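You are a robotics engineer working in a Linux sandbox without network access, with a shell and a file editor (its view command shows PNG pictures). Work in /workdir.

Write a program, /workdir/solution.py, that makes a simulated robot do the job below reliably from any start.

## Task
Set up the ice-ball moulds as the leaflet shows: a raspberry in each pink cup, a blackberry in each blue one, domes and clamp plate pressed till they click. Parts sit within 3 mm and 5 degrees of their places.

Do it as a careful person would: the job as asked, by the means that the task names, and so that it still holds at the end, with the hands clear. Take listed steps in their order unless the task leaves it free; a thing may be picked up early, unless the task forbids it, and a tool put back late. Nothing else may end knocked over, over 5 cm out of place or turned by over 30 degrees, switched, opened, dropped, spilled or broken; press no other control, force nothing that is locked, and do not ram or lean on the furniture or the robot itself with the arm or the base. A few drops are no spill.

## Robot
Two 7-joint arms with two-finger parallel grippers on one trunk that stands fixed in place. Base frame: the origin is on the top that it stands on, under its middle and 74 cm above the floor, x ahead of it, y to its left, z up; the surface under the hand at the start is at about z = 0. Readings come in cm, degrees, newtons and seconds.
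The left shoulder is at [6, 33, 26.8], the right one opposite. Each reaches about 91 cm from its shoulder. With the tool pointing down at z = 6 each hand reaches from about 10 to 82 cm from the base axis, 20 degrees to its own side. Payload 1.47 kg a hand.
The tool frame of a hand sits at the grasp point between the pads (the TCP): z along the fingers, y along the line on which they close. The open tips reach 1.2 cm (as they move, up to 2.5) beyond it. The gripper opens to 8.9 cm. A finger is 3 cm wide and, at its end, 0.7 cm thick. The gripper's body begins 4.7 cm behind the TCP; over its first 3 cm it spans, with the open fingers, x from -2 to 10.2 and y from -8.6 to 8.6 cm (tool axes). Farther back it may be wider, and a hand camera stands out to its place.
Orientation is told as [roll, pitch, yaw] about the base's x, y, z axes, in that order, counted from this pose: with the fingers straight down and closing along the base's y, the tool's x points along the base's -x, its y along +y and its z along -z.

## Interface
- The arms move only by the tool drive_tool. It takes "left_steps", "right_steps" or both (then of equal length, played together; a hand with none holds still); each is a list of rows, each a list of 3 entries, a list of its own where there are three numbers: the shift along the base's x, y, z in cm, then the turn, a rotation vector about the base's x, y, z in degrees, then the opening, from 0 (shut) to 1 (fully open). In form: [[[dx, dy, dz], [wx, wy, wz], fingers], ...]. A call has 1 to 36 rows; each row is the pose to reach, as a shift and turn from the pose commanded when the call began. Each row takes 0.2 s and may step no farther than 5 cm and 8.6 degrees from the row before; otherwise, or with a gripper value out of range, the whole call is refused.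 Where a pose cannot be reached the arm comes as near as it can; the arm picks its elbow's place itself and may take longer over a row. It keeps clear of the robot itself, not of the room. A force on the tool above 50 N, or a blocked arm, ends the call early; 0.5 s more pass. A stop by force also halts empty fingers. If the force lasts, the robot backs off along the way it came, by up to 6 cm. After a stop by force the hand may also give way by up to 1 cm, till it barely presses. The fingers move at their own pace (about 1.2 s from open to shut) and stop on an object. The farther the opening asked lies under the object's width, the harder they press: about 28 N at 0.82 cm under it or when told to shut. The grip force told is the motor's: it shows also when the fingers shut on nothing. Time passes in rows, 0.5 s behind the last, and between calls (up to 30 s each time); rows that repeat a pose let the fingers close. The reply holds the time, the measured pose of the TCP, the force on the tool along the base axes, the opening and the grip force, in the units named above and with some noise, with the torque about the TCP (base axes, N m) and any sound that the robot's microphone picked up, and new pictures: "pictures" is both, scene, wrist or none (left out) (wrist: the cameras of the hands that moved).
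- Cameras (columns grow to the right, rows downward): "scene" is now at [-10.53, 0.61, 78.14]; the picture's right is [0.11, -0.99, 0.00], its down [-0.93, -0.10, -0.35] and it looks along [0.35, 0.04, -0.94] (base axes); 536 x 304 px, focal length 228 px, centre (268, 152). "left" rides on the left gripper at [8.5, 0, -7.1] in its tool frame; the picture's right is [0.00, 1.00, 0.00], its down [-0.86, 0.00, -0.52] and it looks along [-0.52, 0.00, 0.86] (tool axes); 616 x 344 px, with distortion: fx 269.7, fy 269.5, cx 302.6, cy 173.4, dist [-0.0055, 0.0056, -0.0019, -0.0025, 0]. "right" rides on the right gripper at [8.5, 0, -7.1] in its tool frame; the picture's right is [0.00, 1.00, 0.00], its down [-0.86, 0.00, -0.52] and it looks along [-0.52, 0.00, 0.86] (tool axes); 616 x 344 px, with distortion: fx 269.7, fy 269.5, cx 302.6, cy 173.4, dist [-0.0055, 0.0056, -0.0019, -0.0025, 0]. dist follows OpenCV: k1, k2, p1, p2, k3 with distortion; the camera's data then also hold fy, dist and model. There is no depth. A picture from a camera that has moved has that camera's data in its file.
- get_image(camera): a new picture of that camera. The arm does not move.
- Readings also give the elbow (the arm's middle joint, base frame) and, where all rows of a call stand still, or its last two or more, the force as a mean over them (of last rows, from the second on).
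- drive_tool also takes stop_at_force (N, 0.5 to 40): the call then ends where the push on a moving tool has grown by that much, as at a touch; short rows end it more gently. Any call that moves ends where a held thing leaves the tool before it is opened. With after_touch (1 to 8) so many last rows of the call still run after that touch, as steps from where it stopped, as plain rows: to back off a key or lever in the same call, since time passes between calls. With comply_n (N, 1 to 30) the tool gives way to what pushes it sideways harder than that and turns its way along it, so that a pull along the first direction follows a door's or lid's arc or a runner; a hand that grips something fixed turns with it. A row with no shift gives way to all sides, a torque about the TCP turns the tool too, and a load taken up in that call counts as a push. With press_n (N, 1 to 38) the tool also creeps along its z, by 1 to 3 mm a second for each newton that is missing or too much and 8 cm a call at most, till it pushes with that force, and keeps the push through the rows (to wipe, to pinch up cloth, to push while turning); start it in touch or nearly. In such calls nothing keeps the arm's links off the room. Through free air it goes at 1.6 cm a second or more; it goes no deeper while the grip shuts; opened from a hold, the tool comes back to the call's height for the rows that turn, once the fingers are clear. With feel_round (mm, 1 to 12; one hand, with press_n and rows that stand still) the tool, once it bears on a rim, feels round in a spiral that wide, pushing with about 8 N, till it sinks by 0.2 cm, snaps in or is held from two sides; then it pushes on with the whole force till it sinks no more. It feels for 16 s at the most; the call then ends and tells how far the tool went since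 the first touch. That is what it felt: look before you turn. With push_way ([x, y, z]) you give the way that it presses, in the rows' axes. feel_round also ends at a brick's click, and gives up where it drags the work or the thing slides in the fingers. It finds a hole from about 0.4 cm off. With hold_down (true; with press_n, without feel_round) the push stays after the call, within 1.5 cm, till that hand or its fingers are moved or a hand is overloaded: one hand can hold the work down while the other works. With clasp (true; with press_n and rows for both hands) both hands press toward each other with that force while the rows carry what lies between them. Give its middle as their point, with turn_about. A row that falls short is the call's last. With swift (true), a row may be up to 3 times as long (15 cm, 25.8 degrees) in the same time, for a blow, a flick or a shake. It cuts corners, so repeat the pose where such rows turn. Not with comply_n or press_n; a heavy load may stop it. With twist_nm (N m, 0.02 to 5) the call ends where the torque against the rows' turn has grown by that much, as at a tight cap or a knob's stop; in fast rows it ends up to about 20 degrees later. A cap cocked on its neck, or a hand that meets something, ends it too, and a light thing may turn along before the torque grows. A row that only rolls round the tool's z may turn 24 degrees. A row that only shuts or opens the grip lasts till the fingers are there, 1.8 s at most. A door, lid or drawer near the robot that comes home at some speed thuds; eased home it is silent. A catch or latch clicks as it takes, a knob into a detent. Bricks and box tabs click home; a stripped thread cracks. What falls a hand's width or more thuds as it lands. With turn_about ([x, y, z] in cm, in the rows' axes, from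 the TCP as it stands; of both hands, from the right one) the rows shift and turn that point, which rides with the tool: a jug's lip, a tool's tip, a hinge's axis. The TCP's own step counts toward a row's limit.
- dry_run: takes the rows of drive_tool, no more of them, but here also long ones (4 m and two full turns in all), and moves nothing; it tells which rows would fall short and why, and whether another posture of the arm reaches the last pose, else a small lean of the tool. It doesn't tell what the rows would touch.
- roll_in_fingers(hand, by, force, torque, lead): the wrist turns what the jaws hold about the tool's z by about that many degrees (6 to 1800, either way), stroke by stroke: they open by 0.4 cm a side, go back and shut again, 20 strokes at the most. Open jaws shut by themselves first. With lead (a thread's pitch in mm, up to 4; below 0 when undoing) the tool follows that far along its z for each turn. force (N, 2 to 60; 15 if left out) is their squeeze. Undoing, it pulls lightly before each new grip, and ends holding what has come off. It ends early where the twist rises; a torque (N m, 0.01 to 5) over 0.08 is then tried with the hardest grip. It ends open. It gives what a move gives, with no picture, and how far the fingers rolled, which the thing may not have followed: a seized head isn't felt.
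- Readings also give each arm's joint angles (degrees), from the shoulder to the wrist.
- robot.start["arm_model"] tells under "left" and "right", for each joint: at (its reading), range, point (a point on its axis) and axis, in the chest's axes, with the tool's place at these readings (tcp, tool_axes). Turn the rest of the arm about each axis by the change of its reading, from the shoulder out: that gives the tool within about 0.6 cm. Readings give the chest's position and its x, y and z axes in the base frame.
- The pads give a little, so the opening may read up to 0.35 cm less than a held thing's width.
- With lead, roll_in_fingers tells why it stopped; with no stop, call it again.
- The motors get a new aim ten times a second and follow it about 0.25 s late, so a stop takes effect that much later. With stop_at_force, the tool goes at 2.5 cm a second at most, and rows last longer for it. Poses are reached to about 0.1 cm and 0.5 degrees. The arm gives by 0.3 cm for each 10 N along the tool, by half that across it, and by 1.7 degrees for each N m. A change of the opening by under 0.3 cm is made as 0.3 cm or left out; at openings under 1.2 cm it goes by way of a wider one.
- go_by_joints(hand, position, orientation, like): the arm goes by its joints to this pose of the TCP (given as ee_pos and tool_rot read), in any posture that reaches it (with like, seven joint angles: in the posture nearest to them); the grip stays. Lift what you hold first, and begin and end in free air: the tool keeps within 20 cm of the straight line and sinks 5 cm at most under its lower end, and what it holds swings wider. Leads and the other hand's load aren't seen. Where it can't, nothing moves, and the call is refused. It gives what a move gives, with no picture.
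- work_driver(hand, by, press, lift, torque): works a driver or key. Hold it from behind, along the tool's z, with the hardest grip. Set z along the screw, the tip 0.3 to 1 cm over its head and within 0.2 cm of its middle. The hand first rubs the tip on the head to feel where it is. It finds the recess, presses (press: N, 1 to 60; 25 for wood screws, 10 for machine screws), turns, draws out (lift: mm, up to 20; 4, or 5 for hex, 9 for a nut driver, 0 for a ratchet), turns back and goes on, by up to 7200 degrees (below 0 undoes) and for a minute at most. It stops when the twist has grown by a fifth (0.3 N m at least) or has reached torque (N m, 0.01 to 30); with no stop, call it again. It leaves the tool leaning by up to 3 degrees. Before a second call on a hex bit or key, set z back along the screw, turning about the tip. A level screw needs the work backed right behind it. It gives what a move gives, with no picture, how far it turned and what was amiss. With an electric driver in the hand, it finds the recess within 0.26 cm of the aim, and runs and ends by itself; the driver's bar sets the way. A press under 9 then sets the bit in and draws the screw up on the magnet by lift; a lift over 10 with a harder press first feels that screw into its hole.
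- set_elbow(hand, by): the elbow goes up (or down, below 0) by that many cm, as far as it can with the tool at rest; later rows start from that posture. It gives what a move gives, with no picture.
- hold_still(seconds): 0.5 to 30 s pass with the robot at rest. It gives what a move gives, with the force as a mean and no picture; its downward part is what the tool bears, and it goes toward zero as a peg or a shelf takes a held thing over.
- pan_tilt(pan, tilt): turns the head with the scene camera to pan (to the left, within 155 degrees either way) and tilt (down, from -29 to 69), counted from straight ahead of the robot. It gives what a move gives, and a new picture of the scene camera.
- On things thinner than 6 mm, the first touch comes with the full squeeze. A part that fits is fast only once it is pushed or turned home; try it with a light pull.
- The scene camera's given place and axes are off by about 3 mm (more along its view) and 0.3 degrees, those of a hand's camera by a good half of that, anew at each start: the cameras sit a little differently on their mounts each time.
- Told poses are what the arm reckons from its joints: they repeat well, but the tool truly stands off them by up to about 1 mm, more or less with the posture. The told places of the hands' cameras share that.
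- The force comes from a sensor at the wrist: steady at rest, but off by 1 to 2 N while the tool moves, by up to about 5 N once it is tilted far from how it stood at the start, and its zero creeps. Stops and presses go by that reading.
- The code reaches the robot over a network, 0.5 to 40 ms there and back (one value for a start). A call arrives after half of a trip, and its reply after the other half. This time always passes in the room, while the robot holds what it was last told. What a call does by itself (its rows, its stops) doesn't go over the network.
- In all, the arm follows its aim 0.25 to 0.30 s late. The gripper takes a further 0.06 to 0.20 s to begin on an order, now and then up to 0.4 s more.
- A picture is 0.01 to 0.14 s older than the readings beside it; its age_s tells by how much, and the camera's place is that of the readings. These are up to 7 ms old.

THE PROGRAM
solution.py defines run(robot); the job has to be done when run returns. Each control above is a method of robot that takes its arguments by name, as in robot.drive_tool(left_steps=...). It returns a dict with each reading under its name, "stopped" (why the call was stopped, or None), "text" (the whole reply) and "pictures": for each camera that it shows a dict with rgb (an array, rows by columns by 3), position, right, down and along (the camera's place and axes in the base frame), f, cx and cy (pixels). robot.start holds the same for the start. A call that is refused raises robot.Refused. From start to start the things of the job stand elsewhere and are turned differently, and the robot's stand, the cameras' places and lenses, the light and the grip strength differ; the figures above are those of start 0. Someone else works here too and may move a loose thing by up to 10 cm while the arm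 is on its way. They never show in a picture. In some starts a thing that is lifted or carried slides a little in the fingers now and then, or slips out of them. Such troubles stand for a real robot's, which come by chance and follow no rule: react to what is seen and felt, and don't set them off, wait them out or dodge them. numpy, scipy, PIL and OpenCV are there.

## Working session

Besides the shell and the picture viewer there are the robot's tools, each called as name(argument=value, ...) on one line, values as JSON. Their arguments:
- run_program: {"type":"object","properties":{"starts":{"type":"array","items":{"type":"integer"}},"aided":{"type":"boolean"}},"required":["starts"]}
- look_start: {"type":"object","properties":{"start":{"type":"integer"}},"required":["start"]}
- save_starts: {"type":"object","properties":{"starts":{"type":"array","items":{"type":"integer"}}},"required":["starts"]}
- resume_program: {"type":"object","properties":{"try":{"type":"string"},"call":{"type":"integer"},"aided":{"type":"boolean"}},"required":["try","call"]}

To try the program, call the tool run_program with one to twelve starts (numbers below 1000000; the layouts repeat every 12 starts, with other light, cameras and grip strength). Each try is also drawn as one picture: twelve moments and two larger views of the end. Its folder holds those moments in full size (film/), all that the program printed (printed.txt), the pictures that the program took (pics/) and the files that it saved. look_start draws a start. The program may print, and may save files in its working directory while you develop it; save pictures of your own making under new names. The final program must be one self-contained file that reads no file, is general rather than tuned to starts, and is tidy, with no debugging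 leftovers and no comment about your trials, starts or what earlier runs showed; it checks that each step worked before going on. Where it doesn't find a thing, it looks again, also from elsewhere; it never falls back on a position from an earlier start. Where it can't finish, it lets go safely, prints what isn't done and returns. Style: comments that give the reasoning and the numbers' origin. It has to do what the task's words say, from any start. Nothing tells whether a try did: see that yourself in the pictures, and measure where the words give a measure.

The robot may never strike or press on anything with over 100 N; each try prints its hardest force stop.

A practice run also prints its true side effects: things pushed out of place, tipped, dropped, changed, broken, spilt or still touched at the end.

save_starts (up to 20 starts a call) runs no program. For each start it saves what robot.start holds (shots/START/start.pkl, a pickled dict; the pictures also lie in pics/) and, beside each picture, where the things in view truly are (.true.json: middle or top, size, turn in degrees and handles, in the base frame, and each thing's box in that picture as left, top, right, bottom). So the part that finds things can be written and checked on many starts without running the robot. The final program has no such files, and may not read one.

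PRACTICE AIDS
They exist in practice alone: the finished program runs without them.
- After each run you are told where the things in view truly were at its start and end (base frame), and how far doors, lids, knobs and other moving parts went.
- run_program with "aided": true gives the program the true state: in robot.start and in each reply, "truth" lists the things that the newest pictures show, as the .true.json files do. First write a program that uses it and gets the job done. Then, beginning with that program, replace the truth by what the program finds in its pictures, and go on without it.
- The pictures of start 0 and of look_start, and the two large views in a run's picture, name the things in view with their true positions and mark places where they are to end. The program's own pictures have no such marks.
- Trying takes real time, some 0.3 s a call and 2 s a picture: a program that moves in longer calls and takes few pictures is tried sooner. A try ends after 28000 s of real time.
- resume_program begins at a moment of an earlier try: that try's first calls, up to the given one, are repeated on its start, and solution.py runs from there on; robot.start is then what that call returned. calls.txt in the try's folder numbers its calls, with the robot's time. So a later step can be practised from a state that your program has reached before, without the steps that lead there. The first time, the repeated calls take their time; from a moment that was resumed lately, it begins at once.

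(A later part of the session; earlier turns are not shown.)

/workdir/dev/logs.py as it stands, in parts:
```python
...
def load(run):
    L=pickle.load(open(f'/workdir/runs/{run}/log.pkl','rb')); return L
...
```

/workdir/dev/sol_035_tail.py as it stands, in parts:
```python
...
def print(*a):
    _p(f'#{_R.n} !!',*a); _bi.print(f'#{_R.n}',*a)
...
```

```bash
cd /workdir; tac runs/037_start50/detail.txt | sed '/===/q' | tac | grep -v "fit tray\|route" | cut -c1-420; python3 - <<'EOF'
import pickle
L=pickle.load(open('/workdir/runs/037_start50/log.pkl','rb'))
for n in range(220,len(L)):
    nm,kw,r=L[n]
    if isinstance(r,str): continue
    if n<238: print(n,nm[:5],r['right_ee_pos'],r['left_ee_pos'],r['right_finger_force'],r['left_finger_force'],r.get('heard'))
    if r.get('pictures'): print('   ',n,list(r['pictures']),[(t['centre'],t['tilt'],t.get('box')) for t in r['truth'] if 'blackb' in t['name'] and t['centre'][2]!=2.3])
EOF
```

```text
#195 t=359 === blackberry [ 4.3 -4.3  1.1]
  #195 choose right [34.4 47.4  0.4] score 0.94 cost 0.4 tilt 45 [ 63.  42.   8.  95.   7.  -1. -14.] err [ 5.73 38.48 -0.75]
     #201 fit blackberry 1.00 s10 d[-0.   -0.03  0.  ] err [-0.07  0.05 -0.05]
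     #204 fit blackberry 0.66 s18 d[-0.04 -0.03  0.  ] err [-0.11  0.02 -0.05]
     #220 closed ask 2.01 2.07 1.4 True
   #224 go_by  [34.37, -33.17, 19.6] F [0.8, 0.7, 0.8] w 2.01 heard=thud
#234 !! blackberry: the blackberry is not in the fingers
     #236 seated blackberry False shown 1.00 colour 0.00
  #294 survey done; missing ['blackberry'] [('dome', 38.8, -3.9, 0.76, 0.3), ('dome', 27.7, -8.6, 0.43, 0.2), ('clamp plate', 34.2, -39.5, 0.78, 0.3), ('dome', 29.6, -23.3, 0.65, 0.3), ('dome', 40.5, -20.0, 0.82, 0.3)]
#294 !! Stopped, as no blackberry is to be seen.  Not done: blackberry, dome, dome, dome, dome, clamp plate.
#296 !! END t=513 cpu 29
220 drive [34.21, 46.63, 4.2] [21.17, 65.34, 39.01] 1.4 0.1 None
221 drive [31.89, 37.68, 13.56] [21.17, 65.34, 39.01] 1.7 0.1 None
222 go_by [68.44, 5.86, 50.65] [21.22, 65.31, 39.01] 1.3 0.1 None
223 go_by [61.32, -39.24, 78.24] [21.21, 65.32, 39.0] 1.3 0.0 None
224 go_by [34.37, -33.17, 19.6] [21.17, 65.35, 39.01] 0.1 0.0 thud
225 go_by [11.22, -1.44, 21.82] [21.17, 65.35, 39.0] 0.0 0.1 None
226 go_by [19.38, 0.85, 13.06] [21.16, 65.36, 39.0] 0.0 0.1 None
227 drive [19.29, 0.86, 13.12] [21.17, 65.36, 39.0] 0.0 0.0 None
    227 ['right'] []
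228 drive [19.3, 0.86, 13.13] [21.16, 65.36, 39.01] 0.0 0.1 None
229 drive [19.3, 0.86, 13.12] [21.17, 65.36, 39.0] 0.0 0.0 None
230 drive [19.3, 0.86, 13.12] [21.16, 65.36, 39.0] 0.1 0.0 None
231 drive [19.3, 0.86, 13.12] [21.16, 65.36, 39.0] 0.1 0.0 None
232 drive [19.3, 0.86, 13.12] [21.16, 65.36, 39.0] 0.0 0.0 None
233 drive [19.3, 0.86, 13.12] [21.16, 65.36, 39.0] 0.0 0.1 None
234 drive [19.3, 0.86, 13.12] [21.16, 65.36, 39.0] 0.0 0.1 None
235 drive [19.3, 0.86, 13.12] [21.17, 65.35, 39.0] 0.1 0.1 None
236 drive [19.3, 0.86, 13.12] [21.17, 65.35, 39.0] 0.2 0.1 None
    236 ['right'] []
237 pan_t [19.3, 0.86, 13.12] [21.17, 65.35, 39.0] 0.0 0.1 None
    237 ['scene'] []
    244 ['right'] [([39.6, -41.8, 1.1], 84, None)]
    247 ['right'] []
    253 ['left'] [([39.6, -41.8, 1.1], 84, None)]
    256 ['left'] []
    260 ['left'] []
    264 ['right'] [([39.6, -41.8, 1.1], 84, None)]
    267 ['right'] []
    272 ['left'] []
    275 ['left'] []
    278 ['left'] []
    281 ['left'] []
    287 ['right'] [([39.6, -41.8, 1.1], 84, None)]
    290 ['right'] []
    294 ['right'] []
```

```bash
cd /workdir && wc -l src/*.py && cat src/a_head.py src/b_parts.py src/c_arm.py
```

```text
   90 src/a_head.py
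  166 src/b_parts.py
  255 src/c_arm.py
  414 src/d_see.py
  118 src/e_body.py
  113 src/f_map.py
  212 src/g_scout.py
  479 src/h_job.py
 1847 total
"""Sets up the ice-ball moulds in the leaflet's order: cups, berries, domes, clamp plate.

The head and hand cameras first map the table.  Each part is then looked at from close by, picked
up, set down by sight and touch, and checked; a step that goes wrong starts over.  Long moves are
planned in joint space, since the robot itself does not keep clear of the room.

Lengths are in cm, angles in degrees, forces in N; places are in the base frame.
"""
from contextlib import suppress
from dataclasses import dataclass, field
from itertools import product

import cv2
import numpy as np
from scipy.ndimage import map_coordinates, maximum_filter
from scipy.optimize import least_squares
from scipy.spatial.transform import Rotation

HANDS = ('left', 'right')
UP = np.array([0.0, 0.0, 1.0])
FINGERS_DOWN = np.diag([-1.0, 1.0, -1.0])   # tool axes at roll = pitch = yaw = 0
FULL_WIDTH = 8.88                           # the gripper's width at opening 1


class Trouble(Exception):
    """A step did not go as planned; the text says what was seen or felt."""


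class Blocked(Trouble):
    """The work cannot be done from this side, but may be from another."""


class Misfit(Blocked):
    """The part does not go in as it is held; it has to be put back and taken anew."""


class NotFound(Trouble):
    """A search of the whole table did not find what is needed."""


def rz(angle):
    """Rotation matrices about z, for one angle or an array of them."""
    c, s = np.cos(np.radians(angle)), np.sin(np.radians(angle))
    o = np.zeros_like(c)
    return np.stack([c, -s, o, s, c, o, o, o, o + 1], -1).reshape(np.shape(c) + (3, 3))


def ry(angle):
    """Rotation matrices about y, for one angle or an array of them."""
    c, s = np.cos(np.radians(angle)), np.sin(np.radians(angle))
    o = np.zeros_like(c)
    return np.stack([c, o, s, o, o + 1, o, -s, o, c], -1).reshape(np.shape(c) + (3, 3))


def turned(vector):
    """The rotation matrix of a rotation vector in degrees."""
    return Rotation.from_rotvec(vector, degrees=True).as_matrix()


def tool_axes(yaw, tilt):
    """Tool axes with a level closing line; a positive tilt raises the camera's side."""
    return rz(yaw) @ ry(tilt) @ FINGERS_DOWN


def heading(vector):
    return np.degrees(np.arctan2(vector[..., 1], vector[..., 0]))


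def wrapped(angle, period=360):
    return (angle + period / 2) % period - period / 2


def length(vector):
    return np.linalg.norm(vector, axis=-1)


def ramp(value, zero, one):
    """0 at `zero`, 1 at `one`, linear between and level outside: a soft threshold."""
    return np.clip((value - zero) / (one - zero), 0, 1)


def lattice(*ranges):
    """All combinations of the given values, one in each row."""
    return np.stack(np.meshgrid(*ranges, indexing='ij'), -1).reshape(-1, len(ranges))


def circle(radius, z, count=48):
    return rz(np.arange(count) * 360 / count) @ np.array([radius, 0, z])


# ---------------------------------------------------------------------------------------------
# The parts.  Sizes were measured in close-up pictures and by touch.  A part's own frame has its
# origin in the middle of its underside.

@dataclass(frozen=True)
class Shape:
    drums: tuple          # (x, y, radius, bottom, top) of drums that together hold the part
    solids: tuple = ()    # drums that lie inside it and so hide what is behind them
    rings: tuple = ()     # (x, y, radius, z) of round edges that show in pictures
    walls: tuple = ()     # (radius, bottom, top) of round walls, whose outline shows
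    lines: tuple = ()     # (from, to) of straight edges, each with a twin at -y
    slab: tuple = ()      # (half side, corner radius, top) of a square base
    spot: tuple = ()      # seen from above: (height, radius inside it, ring of radii outside it)
    patch: tuple = ()     # (height, radius) of a ring on it that shows when it is in its place
    tips: float = 0       # height of the lowest point of the fingers as they hold it
    width: float = 0      # what the gripper then reads
    gape: float = 0       # the opening with which the fingers come down round it
    lean: float = 0       # the tilt that the hand should have at least


WELLS = 4.3 * np.array([(1, 1), (-1, 1), (-1, -1), (1, -1)])   # also the plate's holes
WELL_FLOOR = 0.4     # the heights at which the parts end: a cup in its well,
BERRY_SEAT = 1.1     # a berry in the cup's bowl,
DOME_SEAT = 3.3      # a dome that has clicked into its cup,
PLATE_SEAT = 6.0     # and the plate on the shoulder of the post
DISH_FLOOR = 0.4
# A berry has to fall the last bit, and the further it falls, the more it rolls.  Upright fingers
# stop on the ledge in the cup; leaning by 30 degrees or more, their corner fits into the bowl.
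LEDGE_REACH, BOWL_REACH = 3.45, 2.8

TRAY = Shape(drums=tuple((x, y, 5.1, 0, 1.5) for x, y in WELLS * 1.1)
             + ((0, 0, 1.05, 0, 6.0), (0, 0, 0.7, 0, 7.1)),
             solids=((0, 0, 1.0, 1.5, 5.95),),
             rings=tuple((x, y, 3.14, 1.52) for x, y in WELLS), slab=(8.79, 3.13, 1.52),
             spot=(1.0, 8.0, 12.0, 14.0))
CUP = Shape(drums=((0, 0, 2.9, 0, 3.6),), solids=((0, 0, 2.85, 0, 3.5),),
            rings=((0, 0, 2.9, 3.55), (0, 0, 2.65, 3.58), (0, 0, 2.9, 0)),
            walls=((2.9, 0.3, 3.3),),
            spot=(1.8, 2.7, 3.9, 4.9), patch=(3.0, 2.5), tips=1.3, width=5.76, gape=7.5)
# A berry's sides are steep up to 1.55.  It is taken high on them, so that it hangs low in the cup.
BERRY = Shape(drums=((0, 0, 1.15, 0, 2.3),),
              spot=(1.15, 0.9, 1.5, 2.1), patch=(1.4, 0.55), tips=1.0, width=2.1, gape=3.7,
              lean=30)
DOME = Shape(drums=((0, 0, 2.8, 0.3, 0.95), (0, 0, 2.4, 0, 1.7), (0, 0, 1.9, 0, 2.7),
                    (0, 0, 1.1, 0, 4.6)),
             solids=((0, 0, 2.45, 0, 0.7), (0, 0, 1.8, 0, 2.6), (0, 0, 1.0, 0, 4.3)),
             rings=((0, 0, 2.82, 0.81), (0, 0, 2.48, 0.92), (0, 0, 1.05, 4.45)),
             walls=((1.1, 3.0, 4.3),),
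             spot=(1.1, 2.5, 3.6, 4.6), patch=(2.4, 1.6), tips=2.85, width=2.17, gape=4.4)
PLATE = Shape(drums=tuple((x, y, 3.4, 0, 0.4) for x, y in WELLS * 0.85) + ((0, 0, 1.4, 0, 3.4),),
              solids=((0, 0, 1.3, 0.4, 3.3),),
              rings=tuple((x, y, 1.28, 0.4) for x, y in WELLS) + ((0, 0, 1.2, 3.4),),
              slab=(6.28, 2.05, 0.4),
              spot=(0.4, 6.0, 8.5, 10.0), patch=(0.4, 4.0), tips=0.75, width=2.79, gape=5.0)
# The fully open fingers, in the tool frame: the tip, the outer side in two steps, and the pad.
FINGERS = Shape(drums=(), lines=(((1.5, 4.68, 1.03), (1.5, 5.15, 1.03)),
                                 ((1.5, 5.24, 0.9), (1.5, 5.24, -0.4)),
                                 ((1.5, 5.33, -0.9), (1.5, 5.33, -2.3)),
                                 ((1.1, 4.455, 1.0), (-0.9, 4.455, 1.0)),
                                 ((-1.5, 4.49, 0.3), (-1.5, 4.49, -1.7))))

SHAPES = {'tray': TRAY, 'pink cup': CUP, 'blue cup': CUP, 'raspberry': BERRY,
          'blackberry': BERRY, 'dome': DOME, 'clamp plate': PLATE, 'fingers': FINGERS}
COUNTS = {'tray': 1, 'pink cup': 2, 'blue cup': 2, 'raspberry': 2, 'blackberry': 2, 'dome': 4,
          'clamp plate': 1}


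def drum_hull(drum):
    x, y, radius, bottom, top = drum
    return np.vstack([circle(radius, bottom, 16), circle(radius, top, 16)]) + (x, y, 0)


@dataclass(eq=False)
class Thing:
    """A part and its pose."""
    kind: str
    place: np.ndarray
    axes: np.ndarray = field(default_factory=lambda: np.eye(3))
    score: float = 1.0   # how clearly it showed, 0 to 1
    doubt: float = 0.1   # how far off its place may be

    @property
    def shape(self):
        return SHAPES[self.kind]

    @property
    def yaw(self):
        return heading(self.axes[:, 0])

    def moved(self, place, axes=None):
        return Thing(self.kind, place, self.axes if axes is None else axes, self.score, self.doubt)

    def drums(self, which):
        drums = np.array(getattr(self.shape, which), float).reshape(-1, 5)
        drums[:, :2] = drums[:, :2] @ self.axes[:2, :2].T + self.place[:2]
        drums[:, 3:] += self.place[2]
        return list(drums)

    def hulls(self):
        """Corner points of the convex pieces that make up the part."""
        shape = self.shape
        if shape is BERRY:
            pieces = [np.vstack([circle(1.12 * np.cos(a), 1.15 + 1.15 * np.sin(a), 12)
                                 for a in np.radians([-90, -55, -20, 20, 55, 90])])]
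        else:
            pieces = [drum_hull(drum) for drum in shape.drums[4 * bool(shape.slab):]]
        if shape.slab:
            half, corner, top = shape.slab
            pieces.append(np.vstack([drum_hull((x, y, corner, 0, top))
                                     for x, y in np.sign(WELLS) * (half - corner)]))
        return [piece @ self.axes.T + self.place for piece in pieces]

    def outline(self, eye):
        """Points on the edges that the eye may see, and the edges' directions there."""
        shape, eye = self.shape, (eye - self.place) @ self.axes
        points, along = [], []
        for x, y, radius, z in shape.rings:
            ring = circle(radius, 0, int(16 + 12 * radius))
            points.append(ring + (x, y, z))
            along.append(np.cross(UP, ring) / radius)
        for radius, bottom, top in shape.walls:
            aside = np.degrees(np.arccos(min(1, radius / length(eye[:2]))))
            for spoke in rz(heading(eye) + np.array([-aside, aside]))[..., 0]:
                points.append(radius * spoke + np.outer(np.arange(bottom, top, 0.3), UP))
                along.append(np.tile(UP, (len(points[-1]), 1)))
        for ends in shape.lines:
            for start, end in (np.array(ends), np.multiply(ends, (1, -1, 1))):
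                points.append(np.linspace(start, end, 8))
                along.append(np.tile((end - start) / length(end - start), (8, 1)))
        if shape is BERRY:
            frame = np.linalg.svd((eye - 1.15 * UP)[None])[2][[1, 2, 0]]
            points.append(circle(1.08, 0.08, 36) @ frame + 1.15 * UP)
            along.append(np.cross(UP, circle(1, 0, 36)) @ frame)
        if shape.slab:
            half, corner, top = shape.slab
            steps = np.arange(corner - half, half - corner, 0.4)
            arc = circle(1, 0, 40)[1:10]
            side = np.vstack([np.c_[0 * steps + half, steps, 0 * steps],
                              corner * arc + (half - corner, half - corner, 0)])
            outward = np.vstack([np.tile((1, 0, 0), (len(steps), 1)), arc])
            for quarter in rz(np.arange(4) * 90.0):
                edge, normal = side @ quarter.T, outward @ quarter.T
                # The foot of a side shows only where that side faces the eye.
                facing = ((eye - edge) * normal).sum(-1) > 0.15 * length(eye - edge)
                points += [edge + top * UP, edge[facing]]
                along += [np.cross(UP, normal), np.cross(UP, normal[facing])]
        return np.vstack(points) @ self.axes.T + self.place, np.vstack(along) @ self.axes.T


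def in_frame(thing, place, axes):
    """The thing with its pose given in another frame."""
    return thing.moved((thing.place - place) @ axes, axes.T @ thing.axes)


def from_frame(thing, place, axes):
    return thing.moved(place + axes @ thing.place, axes @ thing.axes)


def drums_of(things, which='drums'):
    return [drum for thing in things for drum in thing.drums(which)]


def hulls_of(things):
    return [hull for thing in things for hull in thing.hulls()]


# ---------------------------------------------------------------------------------------------
# The arms.  For clearance, all that moves is a set of balls (x, y, z, radius) and all that stands
# is a set of upright drums (x, y, radius, bottom, top).  Sizes were measured in pictures.

# Shoulder to elbow, elbow to wrist and wrist to TCP with all joints at zero (from arm_model).
UPPER_ARM = np.array([5.25, 0, 29.3])
FOREARM = np.array([-7.75, 0, 34.25])
WRIST = np.array([-7.6, 0, 24.7])

# The right arm's links, each in the frame after its joint; the left arm is the mirror image.
LINK_BALLS = [
    [(0, 0, z, 5.0) for z in (-22, -18, -13.5, -9, -4.5, 0)],
    [(0, 7, 0, 5.0), (0, 8, 6, 4.8), (0, 7, 12, 4.8), (0, 4, 15.5, 4.9), (0, 0, 15, 4.8),
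     (0, 0, 19, 4.8)],
    [(-5.25, 0, -7, 4.6), (-3, 0, -3, 4.8), (0, 0.5, 0, 5.2)],
    [(0, -7.5, 0, 4.8), (-4, -7.5, 4, 4.8), (-7.75, -6.5, 8, 4.8), (-7.75, -1, 11, 4.6),
     (-7.75, 0, 15, 4.4), (-7.75, 0, 20, 4.2)],
    [(0, 0, -11, 4.2), (0, -4, -8, 3.8), (0, -6, -4, 3.5), (0, -5, 0, 3.8)],
    [(0, 0, 0, 4.2), (-4, 1, -2, 4.2), (-7.6, 0, -3, 4.2), (-7.6, 0, 3, 4.2), (-7.6, 0, 8, 4.0)]]

# Gripper body, the box on its back, the camera and its strut, in the tool frame.
HAND_BALLS = [(0, -2.8, -7, 2.5), (0, 0, -7, 2.4), (0, 2.8, -7, 2.5), (0, -1.8, -10.5, 3.4),
              (0, 1.8, -10.5, 3.4), (0, 0, -13.5, 3.9), (-3.8, 0, -9.2, 2.3),
              (5.8, 0, -11, 1.8), (9.2, 0, -8.1, 2.2)]

# The head's mast: foot, flat bracket with a disc at its rear, and the pole that leans back.
MAST = ([(0, 0, 5, 0, 7), (0, 0, 3, 7, 10.5), (-8.5, 0, 3.5, 8.5, 10.5)]
        + [(x, 0, 2.9, 8.5, 10.5) for x in (-5.5, -2.8, 2.5, 4.8)]
        + [(-0.25 * (z - 10), 0, 2.7, z - 2, z + 2) for z in range(12, 72, 4)]
        + [(-15, 0, 9, 70, 86)])

# Joints 2 to 6 with the arm drawn in to within 26 cm of its column.
TUCKED = (-50, 0, 115, 0, 120)


def tip_reach(width):
    """How far the finger tips stand beyond the TCP: they swing on links 5.5 cm long."""
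    return np.sqrt(5.5 ** 2 - (width / 2 - 0.9) ** 2) - 3.0


def finger_balls(width):
    """A finger is 3 wide, 0.7 thick at the tip and 1.25 behind it; the knuckle bulges out."""
    y, z, knuckle = width / 2, tip_reach(width), 4.3 + 0.33 * width
    one = np.array([(x, y + 0.35, z - 0.35, 0.35) for x in (-1.2, 0, 1.2)]
                   + [(x, y + 0.62, z - back, 0.65) for x in (-0.9, 0.9) for back in (1.7, 3)]
                   + [(0, y + 1.2, z - 4.6, 1.3), (0, (y + 1.2 + knuckle) / 2, z - 6, 1.4),
                      (0, knuckle, z - 7.4, 1.5)])
    return np.vstack([one, one * [1, -1, 1, 1]])


class Arm:
    """Kinematics of one arm; every method also takes arrays of postures."""

    def __init__(self, start, name):
        model = start['arm_model'][name]
        side = np.sign(model['axis'][0][2])
        self.name = name
        self.shoulder = np.add(model['point'][0], start['chest position'])
        self.sign = np.array([side, 1, side, 1, side, 1, side])
        self.low, self.high = np.array(model['range'], float).T
        self.low[1] = -60   # go_by_joints leans the upper arm no further back, whatever its range
        self.links = [np.array(balls, float) * [1, side, 1, 1] for balls in LINK_BALLS]
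        # The flange that the arm stands on, and the plugs behind it.
        x, y = self.shoulder[:2]
        self.foot = [(x, y, 6.4, 0, 1.5), (x - 6.5, y, 3, 0, 6)]

    def frames(self, q):
        """Origins and axes after each joint; the last frame is the tool's."""
        q = np.asarray(q, float) * self.sign
        axes = [rz(q[..., 0])]
        for joint in range(1, 7):
            axes.append(axes[-1] @ (ry if joint % 2 else rz)(q[..., joint]))
        axes[6] = axes[6] * [-1, -1, 1]
        elbow = self.shoulder + axes[2] @ UPPER_ARM
        wrist = elbow + axes[3] @ FOREARM
        shoulder = np.broadcast_to(self.shoulder, elbow.shape)
        return [shoulder, shoulder, elbow, elbow, wrist, wrist, wrist + axes[5] @ WRIST], axes

    def tool(self, q):
        origins, axes = self.frames(q)
        return origins[6], axes[6]

    def centres(self, q, on_tool):
        """Centres of the links' balls, followed by those of the given balls on the tool."""
        origins, axes = self.frames(q)
        return np.concatenate([origin[..., None, :] + balls[:, :3] @ np.swapaxes(frame, -1, -2)
                               for origin, frame, balls
                               in zip(origins, axes, self.links + [on_tool])], -2)

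    def balls(self, q, width):
        on_tool = np.vstack([HAND_BALLS, finger_balls(width)])
        return np.c_[self.centres(q, on_tool), np.vstack(self.links + [on_tool])[:, 3]]

    def solve(self, q, place, axes, rounds=8):
        """The postures next to q that reach the poses (damped least squares), and which do."""
        lever = 25.0   # weighs 25 cm like one radian
        for step in range(rounds + 1):
            origins, frames = self.frames(q)
            twist = np.cross(frames[6], axes, axis=-2).sum(-1) / 2
            error = np.concatenate([(place - origins[6]) / lever, twist], -1)
            if step == rounds:
                aligned = (frames[6] * axes).sum((-1, -2)) > 2.9
                return q, aligned & (length(error) < 0.003)
            spins = [frames[j][..., 1 if j % 2 else 2] * self.sign[j] for j in range(7)]
            columns = np.stack([np.concatenate([np.cross(spin, origins[6] - origin) / lever,
                                                spin], -1)
                                for spin, origin in zip(spins, origins)], -1)
            rows = np.swapaxes(columns, -1, -2)
            change = rows @ np.linalg.solve(columns @ rows + 0.002 * np.eye(6), error[..., None])
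            change = np.degrees(change[..., 0])
            change /= np.maximum(1, np.abs(change).max(-1, keepdims=True) / 25)
            q = np.clip(q + change, self.low + 5, self.high - 5)

    def postures(self, places, axes):
        """Several postures for each pose: elbow up or to either side, wrist plain or flipped.

        Returns the postures and, for each, the number of its pose.
        """
        seeds = [(0, 10, 0, 110, 0, 60, 0)]
        for s in (1, -1):
            seeds += [(35 * s, 20, -40 * s, 110, 15 * s, 60, 0),
                      (70 * s, 45, -80 * s, 120, 50 * s, 70, 0),
                      (25 * s, 50, -30 * s, 155, 130 * s, -40, 0),
                      (0, 40, 0, 160, 160 * s, -25, 0)]
        index = np.repeat(np.arange(len(places)), len(seeds))
        places, axes = places[index], axes[index]
        q = np.tile(np.array(seeds, float), (len(index) // len(seeds), 1))
        q[:, 0] += heading(places - 20 * axes[..., 2] - self.shoulder)
        q *= self.sign
        roll = heading((axes[:, None, :, 0] @ self.tool(q)[1])[:, 0])
        q[:, 6] = roll * self.sign[6]
        q, reached = self.solve(q, places, axes, 20)
        return q[reached], index[reached]

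    def strain(self, q):
        """A cost that is least for the upright elbow and mid-range joints, which the arm keeps."""
        spare = np.minimum(q - self.low, self.high - q)
        return (np.abs(q[..., 2]) / 60 + np.abs(q[..., 4]) / 60 + (q[..., 6] / 130) ** 2
                + 3 * (ramp(spare, 30, 5) ** 2).sum(-1))


def drum_gaps(points, drums):
    """Distance from each point to the nearest drum; below zero inside one."""
    drums = np.asarray(drums, np.float32)
    x, y, z = (points[..., k, None] for k in range(3))
    out = np.hypot(x - drums[:, 0], y - drums[:, 1]) - drums[:, 2]
    over = np.maximum(z - drums[:, 4], drums[:, 3] - z)
    return (np.hypot(np.maximum(out, 0), np.maximum(over, 0))
            + np.minimum(np.maximum(out, over), 0)).min(-1)


def ball_gaps(points, centres, radii):
    """Distances from each point to each ball."""
    square = ((points ** 2).sum(-1)[..., :, None] + (centres ** 2).sum(-1)[..., None, :]
              - 2 * points @ np.swapaxes(centres, -1, -2))
    return np.sqrt(np.maximum(square, 0)) - radii


def travel(a, b):
    """How far apart two postures are; the joints near the hand count for less."""
    return length((a - b) * np.array([1, 1, 0.8, 0.8, 0.5, 0.5, 0.35]))


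class Space:
    """The free room of one arm, with a given opening and load, while the other stands still."""

    ROBOT_MARGIN = 0.8   # extra room towards the robot's own parts, which it will not come near

    def __init__(self, arm, other_balls, room, drums, width, load, floor, shunned):
        """Hand and load stay above `floor`; the load also keeps out of the `shunned` drums."""
        self.arm, self.room, self.drums, self.shunned = arm, room, drums, shunned
        self.other = other_balls.astype(np.float32)
        groups = arm.links + [np.array(HAND_BALLS), finger_balls(width),
                              np.reshape(load, (-1, 4))]
        self.on_tool = np.vstack(groups[6:])
        group = np.repeat(np.arange(9), [len(balls) for balls in groups])
        self.radii = np.vstack(groups)[:, 3].astype(np.float32)
        # The links' places are known to a centimetre or so, the fingers' to a millimetre.
        margin = np.array([0] + [1.2] * 5 + [0.6, 0.2, 0.2])[group]
        self.floor = np.array([1.4] * 6 + [max(floor, 1.4), floor, floor])[group]
        self.loaded = group == 8
        # The column only spins.  Balls can meet when three joints or more lie between them.
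        self.moving, self.inner = group > 0, group < 4
        self.apart = np.where(np.minimum(group, 6)[:, None] - group[self.inner] >= 3, 0.0, 99)
        self.apart[:, group[self.inner] == 0] -= 2.3   # the robot gives the column a wider berth
        self.padded = self.radii + margin

    def slack(self, q):
        """The least clearance beyond the margins, for each posture."""
        points = self.arm.centres(q, self.on_tool).astype(np.float32)
        own = ball_gaps(points, points[..., self.inner, :], self.radii[self.inner]) + self.apart
        other = ball_gaps(points, self.other[:, :3], self.other[:, 3])
        robot = np.minimum(np.minimum(own.min(-1), other.min(-1)), drum_gaps(points, MAST))
        gaps = np.minimum.reduce([robot - self.ROBOT_MARGIN, points[..., 2] - self.floor,
                                  drum_gaps(points, self.drums), self.room.gaps(points)])
        if len(self.shunned):
            gaps[..., self.loaded] = np.minimum(
                gaps[..., self.loaded], drum_gaps(points[..., self.loaded, :], self.shunned))
        return (gaps - self.padded)[..., self.moving].min(-1)

    def route(self, start, goal, random, refused):
        """Postures to pass on straight joint lines, or None.

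        A tree of free lines grows from either end until the two meet; then corners are cut.
        """
        ends = np.array([start, goal])
        at_ends = self.slack(ends)

        def advance(a, b):
            """How far the line from a to b is free, as a share of it."""
            if any(travel(a, p) + travel(b, q) < 12 or travel(a, q) + travel(b, p) < 12
                   for p, q in refused):
                return 0
            line = np.linspace(a, b, int(travel(a, b) / 1.5) + 3)
            # 0.7 cm more than the margins is asked for, except close to a tight start or goal.
            asked = (at_ends - 0.15 + 0.04 * travel(line[:, None], ends)).min(-1)
            free = self.slack(line) >= np.minimum(asked, 0.7)
            return 1 if free.all() else 0.7 * free.argmin() / len(line)

        def grow(tree, aim):
            """Adds a branch that goes toward the aim while it can; returns if it got there."""
            branch = min(tree, key=lambda branch: travel(branch[-1], aim))
            share = advance(branch[-1], aim)
            if share == 1 or share * travel(branch[-1], aim) > 5:
                tree.append(branch + [branch[-1] + share * (aim - branch[-1])])
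            return share == 1

        if advance(start, goal) == 1:
            return [goal]
        trees = [[start]], [[goal]]
        for count in range(500):
            # Aims lie ever wider about the direct line, with the upper arm drawn back, which
            # lifts the hand; the wrist makes up for that, so that a load stays about level.
            # Some are tucked in: so the arm can swing past anything.
            spread = min(3 + count / 4, 45)
            line = start + np.clip(random.uniform(-0.3, 1.3), 0, 1) * (goal - start)
            aim = line + random.normal(0, spread, 7) * (1, 1, 0.3, 1, 0.2, 0.2, 1)
            aim[1] = max(aim[1] - random.uniform(0, 2 * spread), TUCKED[0])
            aim[5] -= (aim - line)[[1, 3]].sum() * np.cos(np.radians(aim[4]))
            if count > 40 and random.random() < 0.3:
                aim[1:6] = TUCKED
            aim = np.clip(aim, self.arm.low + 8, self.arm.high - 8)
            one, other = trees[::1 if count % 2 else -1]
            size = len(one)
            grow(one, aim)
            if len(one) > size and grow(other, one[-1][-1]):
                ahead, path = trees[0][-1] + trees[1][-1][-2::-1], [start]
                while len(ahead) > 1:
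                    ahead = ahead[next(k for k in range(len(ahead) - 1, 0, -1)
                                       if k == 1 or advance(ahead[0], ahead[k]) == 1):]
                    path.append(ahead[0])
                return path[1:]
        return None
```

```bash
cd /workdir && cat src/h_job.py
```

```text
# ---------------------------------------------------------------------------------------------
# The job.

TILTS = (0, 15, -15, 30, 45, 55)   # a leaning hand reaches parts close to the robot itself


def grip_pose(shape, yaw, tilt):
    """The TCP's place from the part's origin, and the tool's axes, for a grip on the part.

    The fingers close on the part's axis.  If they lean, their lower corner comes near that axis;
    for a berry so near that the piece of them that dips into the bowl is centred in it.
    """
    axes, most = tool_axes(yaw, tilt), 1.5 if shape is BERRY else 0.8
    aside = -np.clip(tilt / 27, -most, most)
    height = shape.tips + (1.5 - np.abs(aside)) * np.abs(np.sin(np.radians(tilt)))
    return (np.multiply.outer(height, UP) - aside[..., None] * axes[..., 0]
            - tip_reach(shape.width) * axes[..., 2]), axes


def station_place(place, axes, height=RISE):
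    """The place that lies so much higher than a pose, back along the fingers."""
    return place + height * axes[..., 2] / axes[..., 2:, 2]


def release_place(held, seat):
    """Where a part is let go: in its seat, or a berry as deep in the cup as the fingers go."""
    if seat.shape is not BERRY:
        return seat.place
    leaning = -held.axes[2, 2] < np.cos(np.radians(BERRY.lean - 3))
    tips = ((finger_hulls(BERRY.width)[0] - held.place) @ held.axes[:, 2]).min()
    return np.r_[seat.place[:2], (BOWL_REACH if leaning else LEDGE_REACH) - tips]


def carrying_pose(held, place, axes):
    """The tool's pose that gives a held part this pose."""
    tool = axes @ held.axes.T
    return place - tool @ held.place, tool


@dataclass
class Station:
    """A posture in free air, and the pose that is reached from it on a straight line."""
    cost: float
    posture: np.ndarray
    place: np.ndarray
    axes: np.ndarray


class Job(Scout):

    def __init__(self, robot):
        super().__init__(robot)
        self.source = None    # for a part on its way: where it was gripped, and how it stood
        self.way_out = None   # the place that the hand came down from, while it is down
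        self.gape = None      # the opening that frees the fingers down there
        self.trying = None    # the hand and posture of the present attempt
        self.failed = []      # those of the attempts that were blocked
        self.mistaken = []    # places at which a closer look did not find the expected part
        self.fumbled = set()  # the kinds of which a part has escaped the fingers

    # ----------------------------------------------------------------------------- planning

    def stations(self, hand, space, places, axes, away):
        """Stations for the poses, each `away` from its pose, the best first."""
        arm = self.body.arms[hand]
        outer, index = arm.postures(places + away, axes)
        inner, reached = arm.solve(outer, places[index], axes[index])
        good = reached & (travel(outer, inner) < 50)
        outer, inner, index = outer[good], inner[good], index[good]
        slack = space.slack(np.stack([outer, (outer + inner) / 2, inner])).min(0)
        costs = arm.strain(inner) + 4 * ramp(slack, 2, 0) ** 2
        for who, posture in self.failed:
            costs += 4 * (who == hand) * ramp(travel(outer, posture), 45, 15)
        return [Station(costs[k], outer[k], places[index[k]], axes[index[k]])
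                for k in np.argsort(costs) if slack[k] > 0]

    def grip_space(self, hand, thing):
        drums = self.map.obstacles(but=thing)
        return self.space(hand, thing.shape.gape, drums, floor=-9, alone=True)

    def grips(self, hand, thing, tilt):
        """Stations from which the hand can come down on a part along its fingers."""
        yaws = thing.yaw + np.arange(0, 360, 15.0)
        offsets, axes = grip_pose(thing.shape, yaws, 0 * yaws + tilt)
        if thing.shape is BERRY and thing.kind in self.fumbled:
            offsets -= 0.45 * UP   # it may lie on its side now, and is safer taken round its middle
        found = self.stations(hand, self.grip_space(hand, thing), thing.place + offsets, axes,
                              station_place(0, axes))
        if tilt:   # the part then leaves on a slant, and must not meet its neighbours
            others, corners = self.map.obstacles(but=thing) + MAST, np.vstack(thing.hulls())
            steps = np.arange(1, RISE)[:, None, None]
            found = [station for station in found
                     if drum_gaps(station_place(corners, station.axes, steps), others).min() > 0.3]
        for station in found:
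            station.cost += travel(self.body.joints(hand), station.posture) / 250
            if thing.shape.slab:   # taken square, so that the camera looks over a side
                station.cost += abs(wrapped(heading(station.axes[:, 1]) - thing.yaw, 90)) / 45
        return found

    def settings(self, hand, held, seat, start):
        """Stations from which the held part can be lowered onto its seat."""
        turns = np.arange(0, 360, 90.0 if held.shape.slab else 15.0)
        goal = release_place(held, seat)
        places, axes = carrying_pose(held, goal, seat.axes @ rz(turns))
        # What lies under the seat, and the flat of the tray, cannot meet the fingers.
        drums = [drum for drum in self.map.obstacles() if length(drum[:2] - seat.place[:2]) > 2
                 and drum[4] > seat.place[2] + held.shape.tips - 0.3]
        space = self.space(hand, held.shape.width + 1.3, drums, floor=-9, alone=True)
        away = np.tile((RISE - goal[2]) * UP, (len(turns), 1))
        found = self.stations(hand, space, places, axes, away)
        outward = (seat.place - self.map.tray.place)[:2] / length(WELLS[0])
        for station in found:
            station.cost += travel(start, station.posture) / 250
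            # From beyond the tray's middle, the post would hide a well from the camera.
            if seat.shape is not PLATE:
                station.cost += 2.5 * ramp(outward @ station.axes[:2, 0], 0.3, -0.9)
        return sorted(found, key=lambda station: station.cost)

    def choose(self, seat):
        """The hand, part and grip with which picking up and setting down are easiest, or None."""
        best, least, settings, things = None, np.inf, {}, self.map.of_kind(seat.kind)
        # One that has fallen into the seat is in the way of any other.
        things = [thing for thing in things if length(thing.place - seat.place) < 2] or things
        lean = seat.shape.lean
        tilts = {tilt: abs(tilt - lean) / 12 + 6 * (abs(tilt) < lean) for tilt in TILTS}
        for tilt, thing, hand in product(sorted(tilts, key=tilts.get), things, HANDS):
            cost = (tilts[tilt] + 2 * (1 - thing.score) + thing.doubt + 1.5 * (hand != self.hand)
                    + 4 * sum(length(thing.place - place) < 3 for place in self.mistaken))
            for grip in self.grips(hand, thing, tilt)[:12] if cost < least else ():
                # A round part is held alike from whichever side it is taken.
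                turn = thing.shape.slab and round(heading(grip.axes[:, 1]) - thing.yaw) % 90
                if (hand, tilt, turn) not in settings:
                    held = in_frame(thing, grip.place, grip.axes)
                    settings[hand, tilt, turn] = self.settings(hand, held, seat, grip.posture)[:1]
                for setting in settings[hand, tilt, turn]:
                    if cost + grip.cost + setting.cost < least:
                        best, least = (hand, thing, grip), cost + grip.cost + setting.cost
        return best

    # ----------------------------------------------------------------------------- short moves

    def lower(self, place, axes, step=0.5):
        """Goes to a pose, `step` in a row, and stops at a touch; returns whether there was one."""
        body = self.body
        if self.way_out is None:
            self.way_out = body.pose(self.hand)[0]
        stopped = body.drive(self.hand, place, axes, step=step, stop_at_force=TOUCH)
        if stopped and self.held:
            self.check_hold()
        if 'out of reach' in body.readings['text']:
            raise Blocked(f'the {self.hand} hand does not get there')
        return bool(stopped)

    def rise(self):
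        """Goes back up the way that the hand came down."""
        if self.way_out is not None:
            place, self.way_out = self.way_out, None
            self.body.drive(self.hand, place, step=1.5)

    def release(self):
        self.body.drive(self.hand, width=self.gape, rest=2)
        self.held = None

    def squeezes(self, count):
        """Readings of the grip force: a faint one drowns in their 0.3 N of noise."""
        yield self.body.squeeze(self.hand)
        for _ in range(count - 1):
            self.body.drive(self.hand)
            yield self.body.squeeze(self.hand)

    def check_hold(self):
        """Raises Trouble if the fingers no longer feel the part.  Empty ones read 0.2 N at most."""
        if self.held.shape is BERRY:
            holds = any(squeeze > 0.35 for squeeze in self.squeezes(8))
        else:
            holds = self.body.squeeze(self.hand) > 5
        if not holds:
            kind, self.held = self.held.kind, None
            self.fumbled.add(kind)
            raise Trouble(f'the {kind} is not in the fingers')

    # ----------------------------------------------------------------------------- picking up

    def pinpoint(self, view, thing, span):
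        """The part's exact pose in a close picture, or None if it is not there."""
        others = [other for other in self.map.stack() + self.map.loose if other is not thing]
        found, share = fit(view, [thing], drums_of(others, 'solids'),
                           level_freedoms(span, 7 * span * bool(thing.shape.slab)))
        return found if share > 0.3 else None

    def sight(self, thing):
        """Looks down on the part that the hand has come for, and corrects its place in the map."""
        view = self.picture(self.hand)
        cover = view.cover.copy()
        self.look(view)
        view.cover = cover
        near = [other for other in self.map.of_kind(thing.kind)
                if length(other.place - thing.place) < 2.2]
        if not near:
            raise Trouble(f'the {thing.kind} is not where it was seen')
        part = self.pinpoint(view, near[0], 1.0)
        if not part:
            self.map.loose.remove(near[0])
            self.mistaken.append(near[0].place)
            raise Blocked(f'what was taken for a {thing.kind} does not look like one from close by')
        near[0].place, near[0].axes = part.place, part.axes
        return near[0]

    def close_on(self, shape):
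        """Grips firmly, or a berry just enough: it weighs 0.05 N, and 7 N would dent it."""
        body, hand = self.body, self.hand
        if shape is not BERRY:
            body.drive(hand, width=shape.width - 0.9, rest=3)
            return body.squeeze(hand) > 5 and abs(body.width(hand) - shape.width) < 0.25
        # A berry is 1.9 to 2.2 across and gives 1 N for each half millimetre.  The fingers make
        # so small a step only by way of a wider opening.
        for width in np.arange(2.21, 1.75, -0.05):
            body.drive(hand, width=2.7, rest=1)
            body.drive(hand, width=width, rest=3)
            squeeze = body.squeeze(hand)
            if squeeze > 1.2 or squeeze > 0.35 and np.mean(list(self.squeezes(4))) > 0.7:
                return True
        return False

    def pick(self, seat):
        body = self.body
        choice = self.choose(seat)
        if not choice:
            self.look_closer([thing.place for thing in self.map.of_kind(seat.kind)])
            raise Trouble(f'no hand has room to bring a {seat.kind} to its place')
        hand, thing, grip = choice
        self.hand, self.gape, self.trying = hand, thing.shape.gape, (hand, grip.posture)
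        self.take(hand)
        body.drive(hand, width=self.gape)
        self.go(hand, grip.posture)

        seen, part = thing.moved(thing.place), self.sight(thing)
        turn = rz(wrapped(part.yaw - seen.yaw, 90) * bool(part.shape.slab))
        place, axes = part.place + turn @ (grip.place - seen.place), turn @ grip.axes
        way = np.linspace(station_place(place, axes), place, 4)
        postures, reached = body.arms[hand].solve(np.tile(body.joints(hand), (4, 1)), way, axes)
        if not reached.all() or self.grip_space(hand, part).slack(postures).min() < -0.3:
            raise Blocked(f'there is no room for the hand at the {part.kind}')
        body.drive(hand, way[0], axes)
        if self.lower(place, axes):
            raise Blocked(f'the hand was stopped on its way down to the {part.kind}')

        # Seen flat from between the fingers, its place is less exact than from above.
        between = self.pinpoint(self.picture(hand), part, 0.8)
        if not between or length(between.place - part.place) > 0.5:
            raise Blocked(f'the {part.kind} is not between the fingers')
        if not self.close_on(part.shape):
            self.fumbled.add(part.kind)
            raise Blocked(f'the fingers did not close on the {part.kind} as they should')
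        self.map.loose.remove(part)
        self.source = Station(0, grip.posture, place, axes), part
        self.held = in_frame(part, *body.pose(hand))
        self.held.place[1] = 0   # the fingers centre it
        self.rise()
        self.check_hold()

    def put_back(self):
        """Stands the held part where it was taken from.  Let go, it stands upright again."""
        hand, (grip, part) = self.hand, self.source
        self.take(hand)
        self.go(hand, grip.posture)
        self.body.drive(hand, station_place(grip.place, grip.axes), grip.axes)
        if self.lower(station_place(grip.place, grip.axes, 2), grip.axes):
            raise Trouble(f'the place that the {part.kind} came from is not free')
        self.lower(grip.place + 0.15 * UP, grip.axes, GENTLE)
        self.gape = part.shape.gape
        self.release()
        self.source = None
        self.map.loose.append(part)
        self.rise()

    # ----------------------------------------------------------------------------- setting down

    def measure_plate(self, view):
        """Measures how the held plate has slid and turned in the fingers."""
        place, axes = self.body.pose(self.hand)
        sink, shift = np.r_[UP, 0, 0, 0], np.r_[np.cross(axes[:, 1], UP), 0, 0, 0]
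        spin, lean = np.r_[0, 0, 0, UP], np.r_[0, 0, 0, axes[:, 1]]
        found = from_frame(self.held, place, axes)
        for freedoms in ([0.8 * sink, 0.4 * shift, 9 * spin],
                         [0.2 * sink, 0.2 * shift, spin, 5 * lean]):
            found, share = fit(view, [found], [], freedoms)
        if share > 0.4:
            self.held = in_frame(found, place, axes)

    def aim(self, part):
        """Looks at the tray; returns the held part's seat and the tool's pose there."""
        view = self.picture(self.hand)
        self.check_hold()
        if part.shape is PLATE:
            self.measure_plate(view)
        now = from_frame(self.held, *self.body.pose(self.hand))
        view.hide(now.hulls(), wholly=True)
        if not self.map.track_tray(view):
            self.map.tray.doubt = LOST
            raise Blocked('the tray is not to be seen under the hand')
        seat = self.map.seated(part)
        turn = wrapped(now.yaw - seat.yaw, 90) if part.shape is PLATE else 0
        return (seat, *carrying_pose(self.held, release_place(self.held, seat), rz(now.yaw - turn)))

    def carry(self, seat):
        """Takes the held part to a station over its seat."""
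        hand = self.hand
        found = self.settings(hand, self.held, seat, self.body.joints(hand))
        if not found:
            self.trying = hand, self.source[0].posture
            raise Misfit(f'held as it is, the {seat.kind} cannot be brought to its place')
        self.trying = hand, found[0].posture
        self.take(hand)
        # A berry is not carried over the other cups: from a wrong one it could not be taken back.
        shunned = [(*cup.place[:2], 2.2, 0, 99) for cup in self.map.stack() if seat.shape is BERRY
                   and cup.shape is CUP and length((cup.place - seat.place)[:2]) > 2]
        try:
            self.go(hand, found[0].posture, shunned=shunned)
        except Blocked:
            self.go(hand, found[0].posture)

    def enter(self, shape, place, axes):
        """Lowers the held part the last bit, by touch; returns whether it has got in."""
        body, hand = self.body, self.hand
        if shape is BERRY:
            touched = self.lower(place, axes, GENTLE)
            if body.pose(hand)[0][2] > place[2] + 0.9:   # the fingers stand on the cup's rim
                return False
            if touched:
                body.drive(hand, body.pose(hand)[0] + 0.15 * UP)
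            return True
        # A part that stops half as high as the rim or peg that it has to pass is caught on that.
        caught, clicks = place[2] + {CUP: 0.55, DOME: 0.4, PLATE: 0.6}[shape], body.clicks
        if not self.lower(place - 0.4 * UP, axes, GENTLE):
            return False
        # A round part then feels its way in.  The plate must not: it would push the domes over.
        if body.pose(hand)[0][2] > caught and shape is not PLATE:
            body.drive(hand, rest=2, press_n=8, feel_round=4, push_way=[0, 0, -1])
            self.check_hold()
        return body.pose(hand)[0][2] < caught or body.clicks > clicks

    def set_down(self, part):
        body, hand, shape = self.body, self.hand, part.shape
        expected = self.map.seated(part)
        self.carry(expected)
        seat, place, axes = self.aim(part)
        if length(seat.place - expected.place) > 1.5:
            raise Trouble('the tray has been moved')
        body.drive(hand, np.r_[place[:2], body.pose(hand)[0][2]], axes)

        # It is aimed again from just above the rim, or the spouts, that it has to pass.
        hover = {CUP: 1.9, BERRY: 2.2, DOME: 1.5, PLATE: 2.7}[shape] * UP
        clicks = body.clicks
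        for _ in range(3):
            if self.lower(place + hover, axes):
                raise Misfit(f'the {part.kind} met something above its place')
            expected, (seat, place, axes) = seat, self.aim(part)
            if length(seat.place - expected.place) > 0.8:
                raise Trouble('the tray has been moved')
            self.lower(place + hover, axes)
            # Inside a cup the fingers open no more than they must.
            self.gape = body.width(hand) + (0.35 if shape is BERRY else 1.3)
            if self.enter(shape, place, axes):
                break
        else:
            raise Misfit(f'the {part.kind} does not go down into its place')
        if shape in (DOME, PLATE):
            self.press(clicks)
        self.release()
        if shape is BERRY:   # open fingers that rub on the bowl would lift the light cup
            body.drive(hand, width=self.gape - 0.3, rest=1)
        self.rise()
        if not self.look_after(part, clicked=shape in (DOME, PLATE)):
            raise Trouble(f'the {part.kind} is not to be seen in its place')

    def press(self, clicks):
        """Presses the held part straight down, ever harder, until it clicks."""
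        body, hand = self.body, self.hand
        unloaded = body.force(hand)
        for force in (10, 16, 22, 28, 33, 38, 38):
            if body.clicks > clicks:
                return
            # Under load the arm bends sideways, 0.015 for each newton, and would drag the tray.
            sideways = (body.force(hand) - unloaded) * (1, 1, 0)
            body.drive(hand, body.pose(hand)[0] + 0.015 * sideways, rest=4, press_n=force,
                       push_way=[0, 0, -1])
        if body.clicks == clicks:
            raise Misfit(f'the {self.held.kind} did not click')

    def look_after(self, part, clicked=False, fallen=False):
        """Looks down from the hand that has just held the part; returns whether that is set up.

        A berry that has fallen into its cup is as it should be.  Anything else that has fallen
        into its seat counts as loose, to be taken again and set down properly.
        """
        self.body.drive(self.hand, width=FULL_WIDTH)
        view = self.picture(self.hand)
        if clicked or self.map.shows_seated(view, part):
            if fallen and part.shape is not BERRY:
                self.map.loose.append(self.map.seated(part))
            else:
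                self.map.laid.append(part)
        self.look(view)
        return part in self.map.laid

    # ----------------------------------------------------------------------------- the steps

    def recover(self, trouble):
        """Gets the hand up and clear after a trouble, so that the step can start over."""
        if isinstance(trouble, Blocked):
            self.failed.append(self.trying)
        if self.held:
            with suppress(Trouble):
                self.check_hold()
        if not self.held and self.way_out is not None:
            self.release()
        self.rise()
        if self.held and isinstance(trouble, Misfit):
            self.put_back()

    def bring(self, part):
        """Does one step of the leaflet, starting over where something goes wrong."""
        trouble = None
        for _ in range(10):
            try:
                if trouble:
                    self.recover(trouble)
                if self.source and not self.held:   # it has left the fingers, right here
                    self.source = None
                    if self.look_after(part, fallen=True):
                        return
                self.find('tray')
                if not self.held:
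                    self.find(part.kind)
                    self.pick(self.map.seated(part))
                self.set_down(part)
                self.source = None
                return
            except NotFound:
                raise
            except Trouble as new:
                trouble = new
                print(f'{part.kind}: {trouble}')
        raise Trouble(f'the {part.kind} could not be put in its place')

    def leave(self):
        """Lets go of what is held, where it came from, and takes both hands clear."""
        with suppress(Trouble):
            self.recover(Misfit())
        for hand in HANDS if self.map.room.table else ():
            with suppress(Trouble):
                self.park(hand)


def leaflet_steps():
    """The parts in the leaflet's order, with their poses in the tray's frame.

    Seen from before the leaflet, pink is far right and near left, blue on the other diagonal.
    """
    layers = ((('pink cup', 'blue cup'), WELL_FLOOR), (('raspberry', 'blackberry'), BERRY_SEAT),
              (('dome', 'dome'), DOME_SEAT))
    return [Thing(kinds[well % 2], np.r_[WELLS[well], z]) for kinds, z in layers
            for well in range(4)] + [Thing('clamp plate', PLATE_SEAT * UP)]


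STEPS = leaflet_steps()


def run(robot):
    job = Job(robot)
    try:
        job.find_all()
        for part in STEPS:
            job.bring(part)
    except Trouble as trouble:
        left = ', '.join(part.kind for part in STEPS if part not in job.map.laid)
        print(f'Stopped, as {trouble}.  Not done: {left}.')
    job.leave()
```

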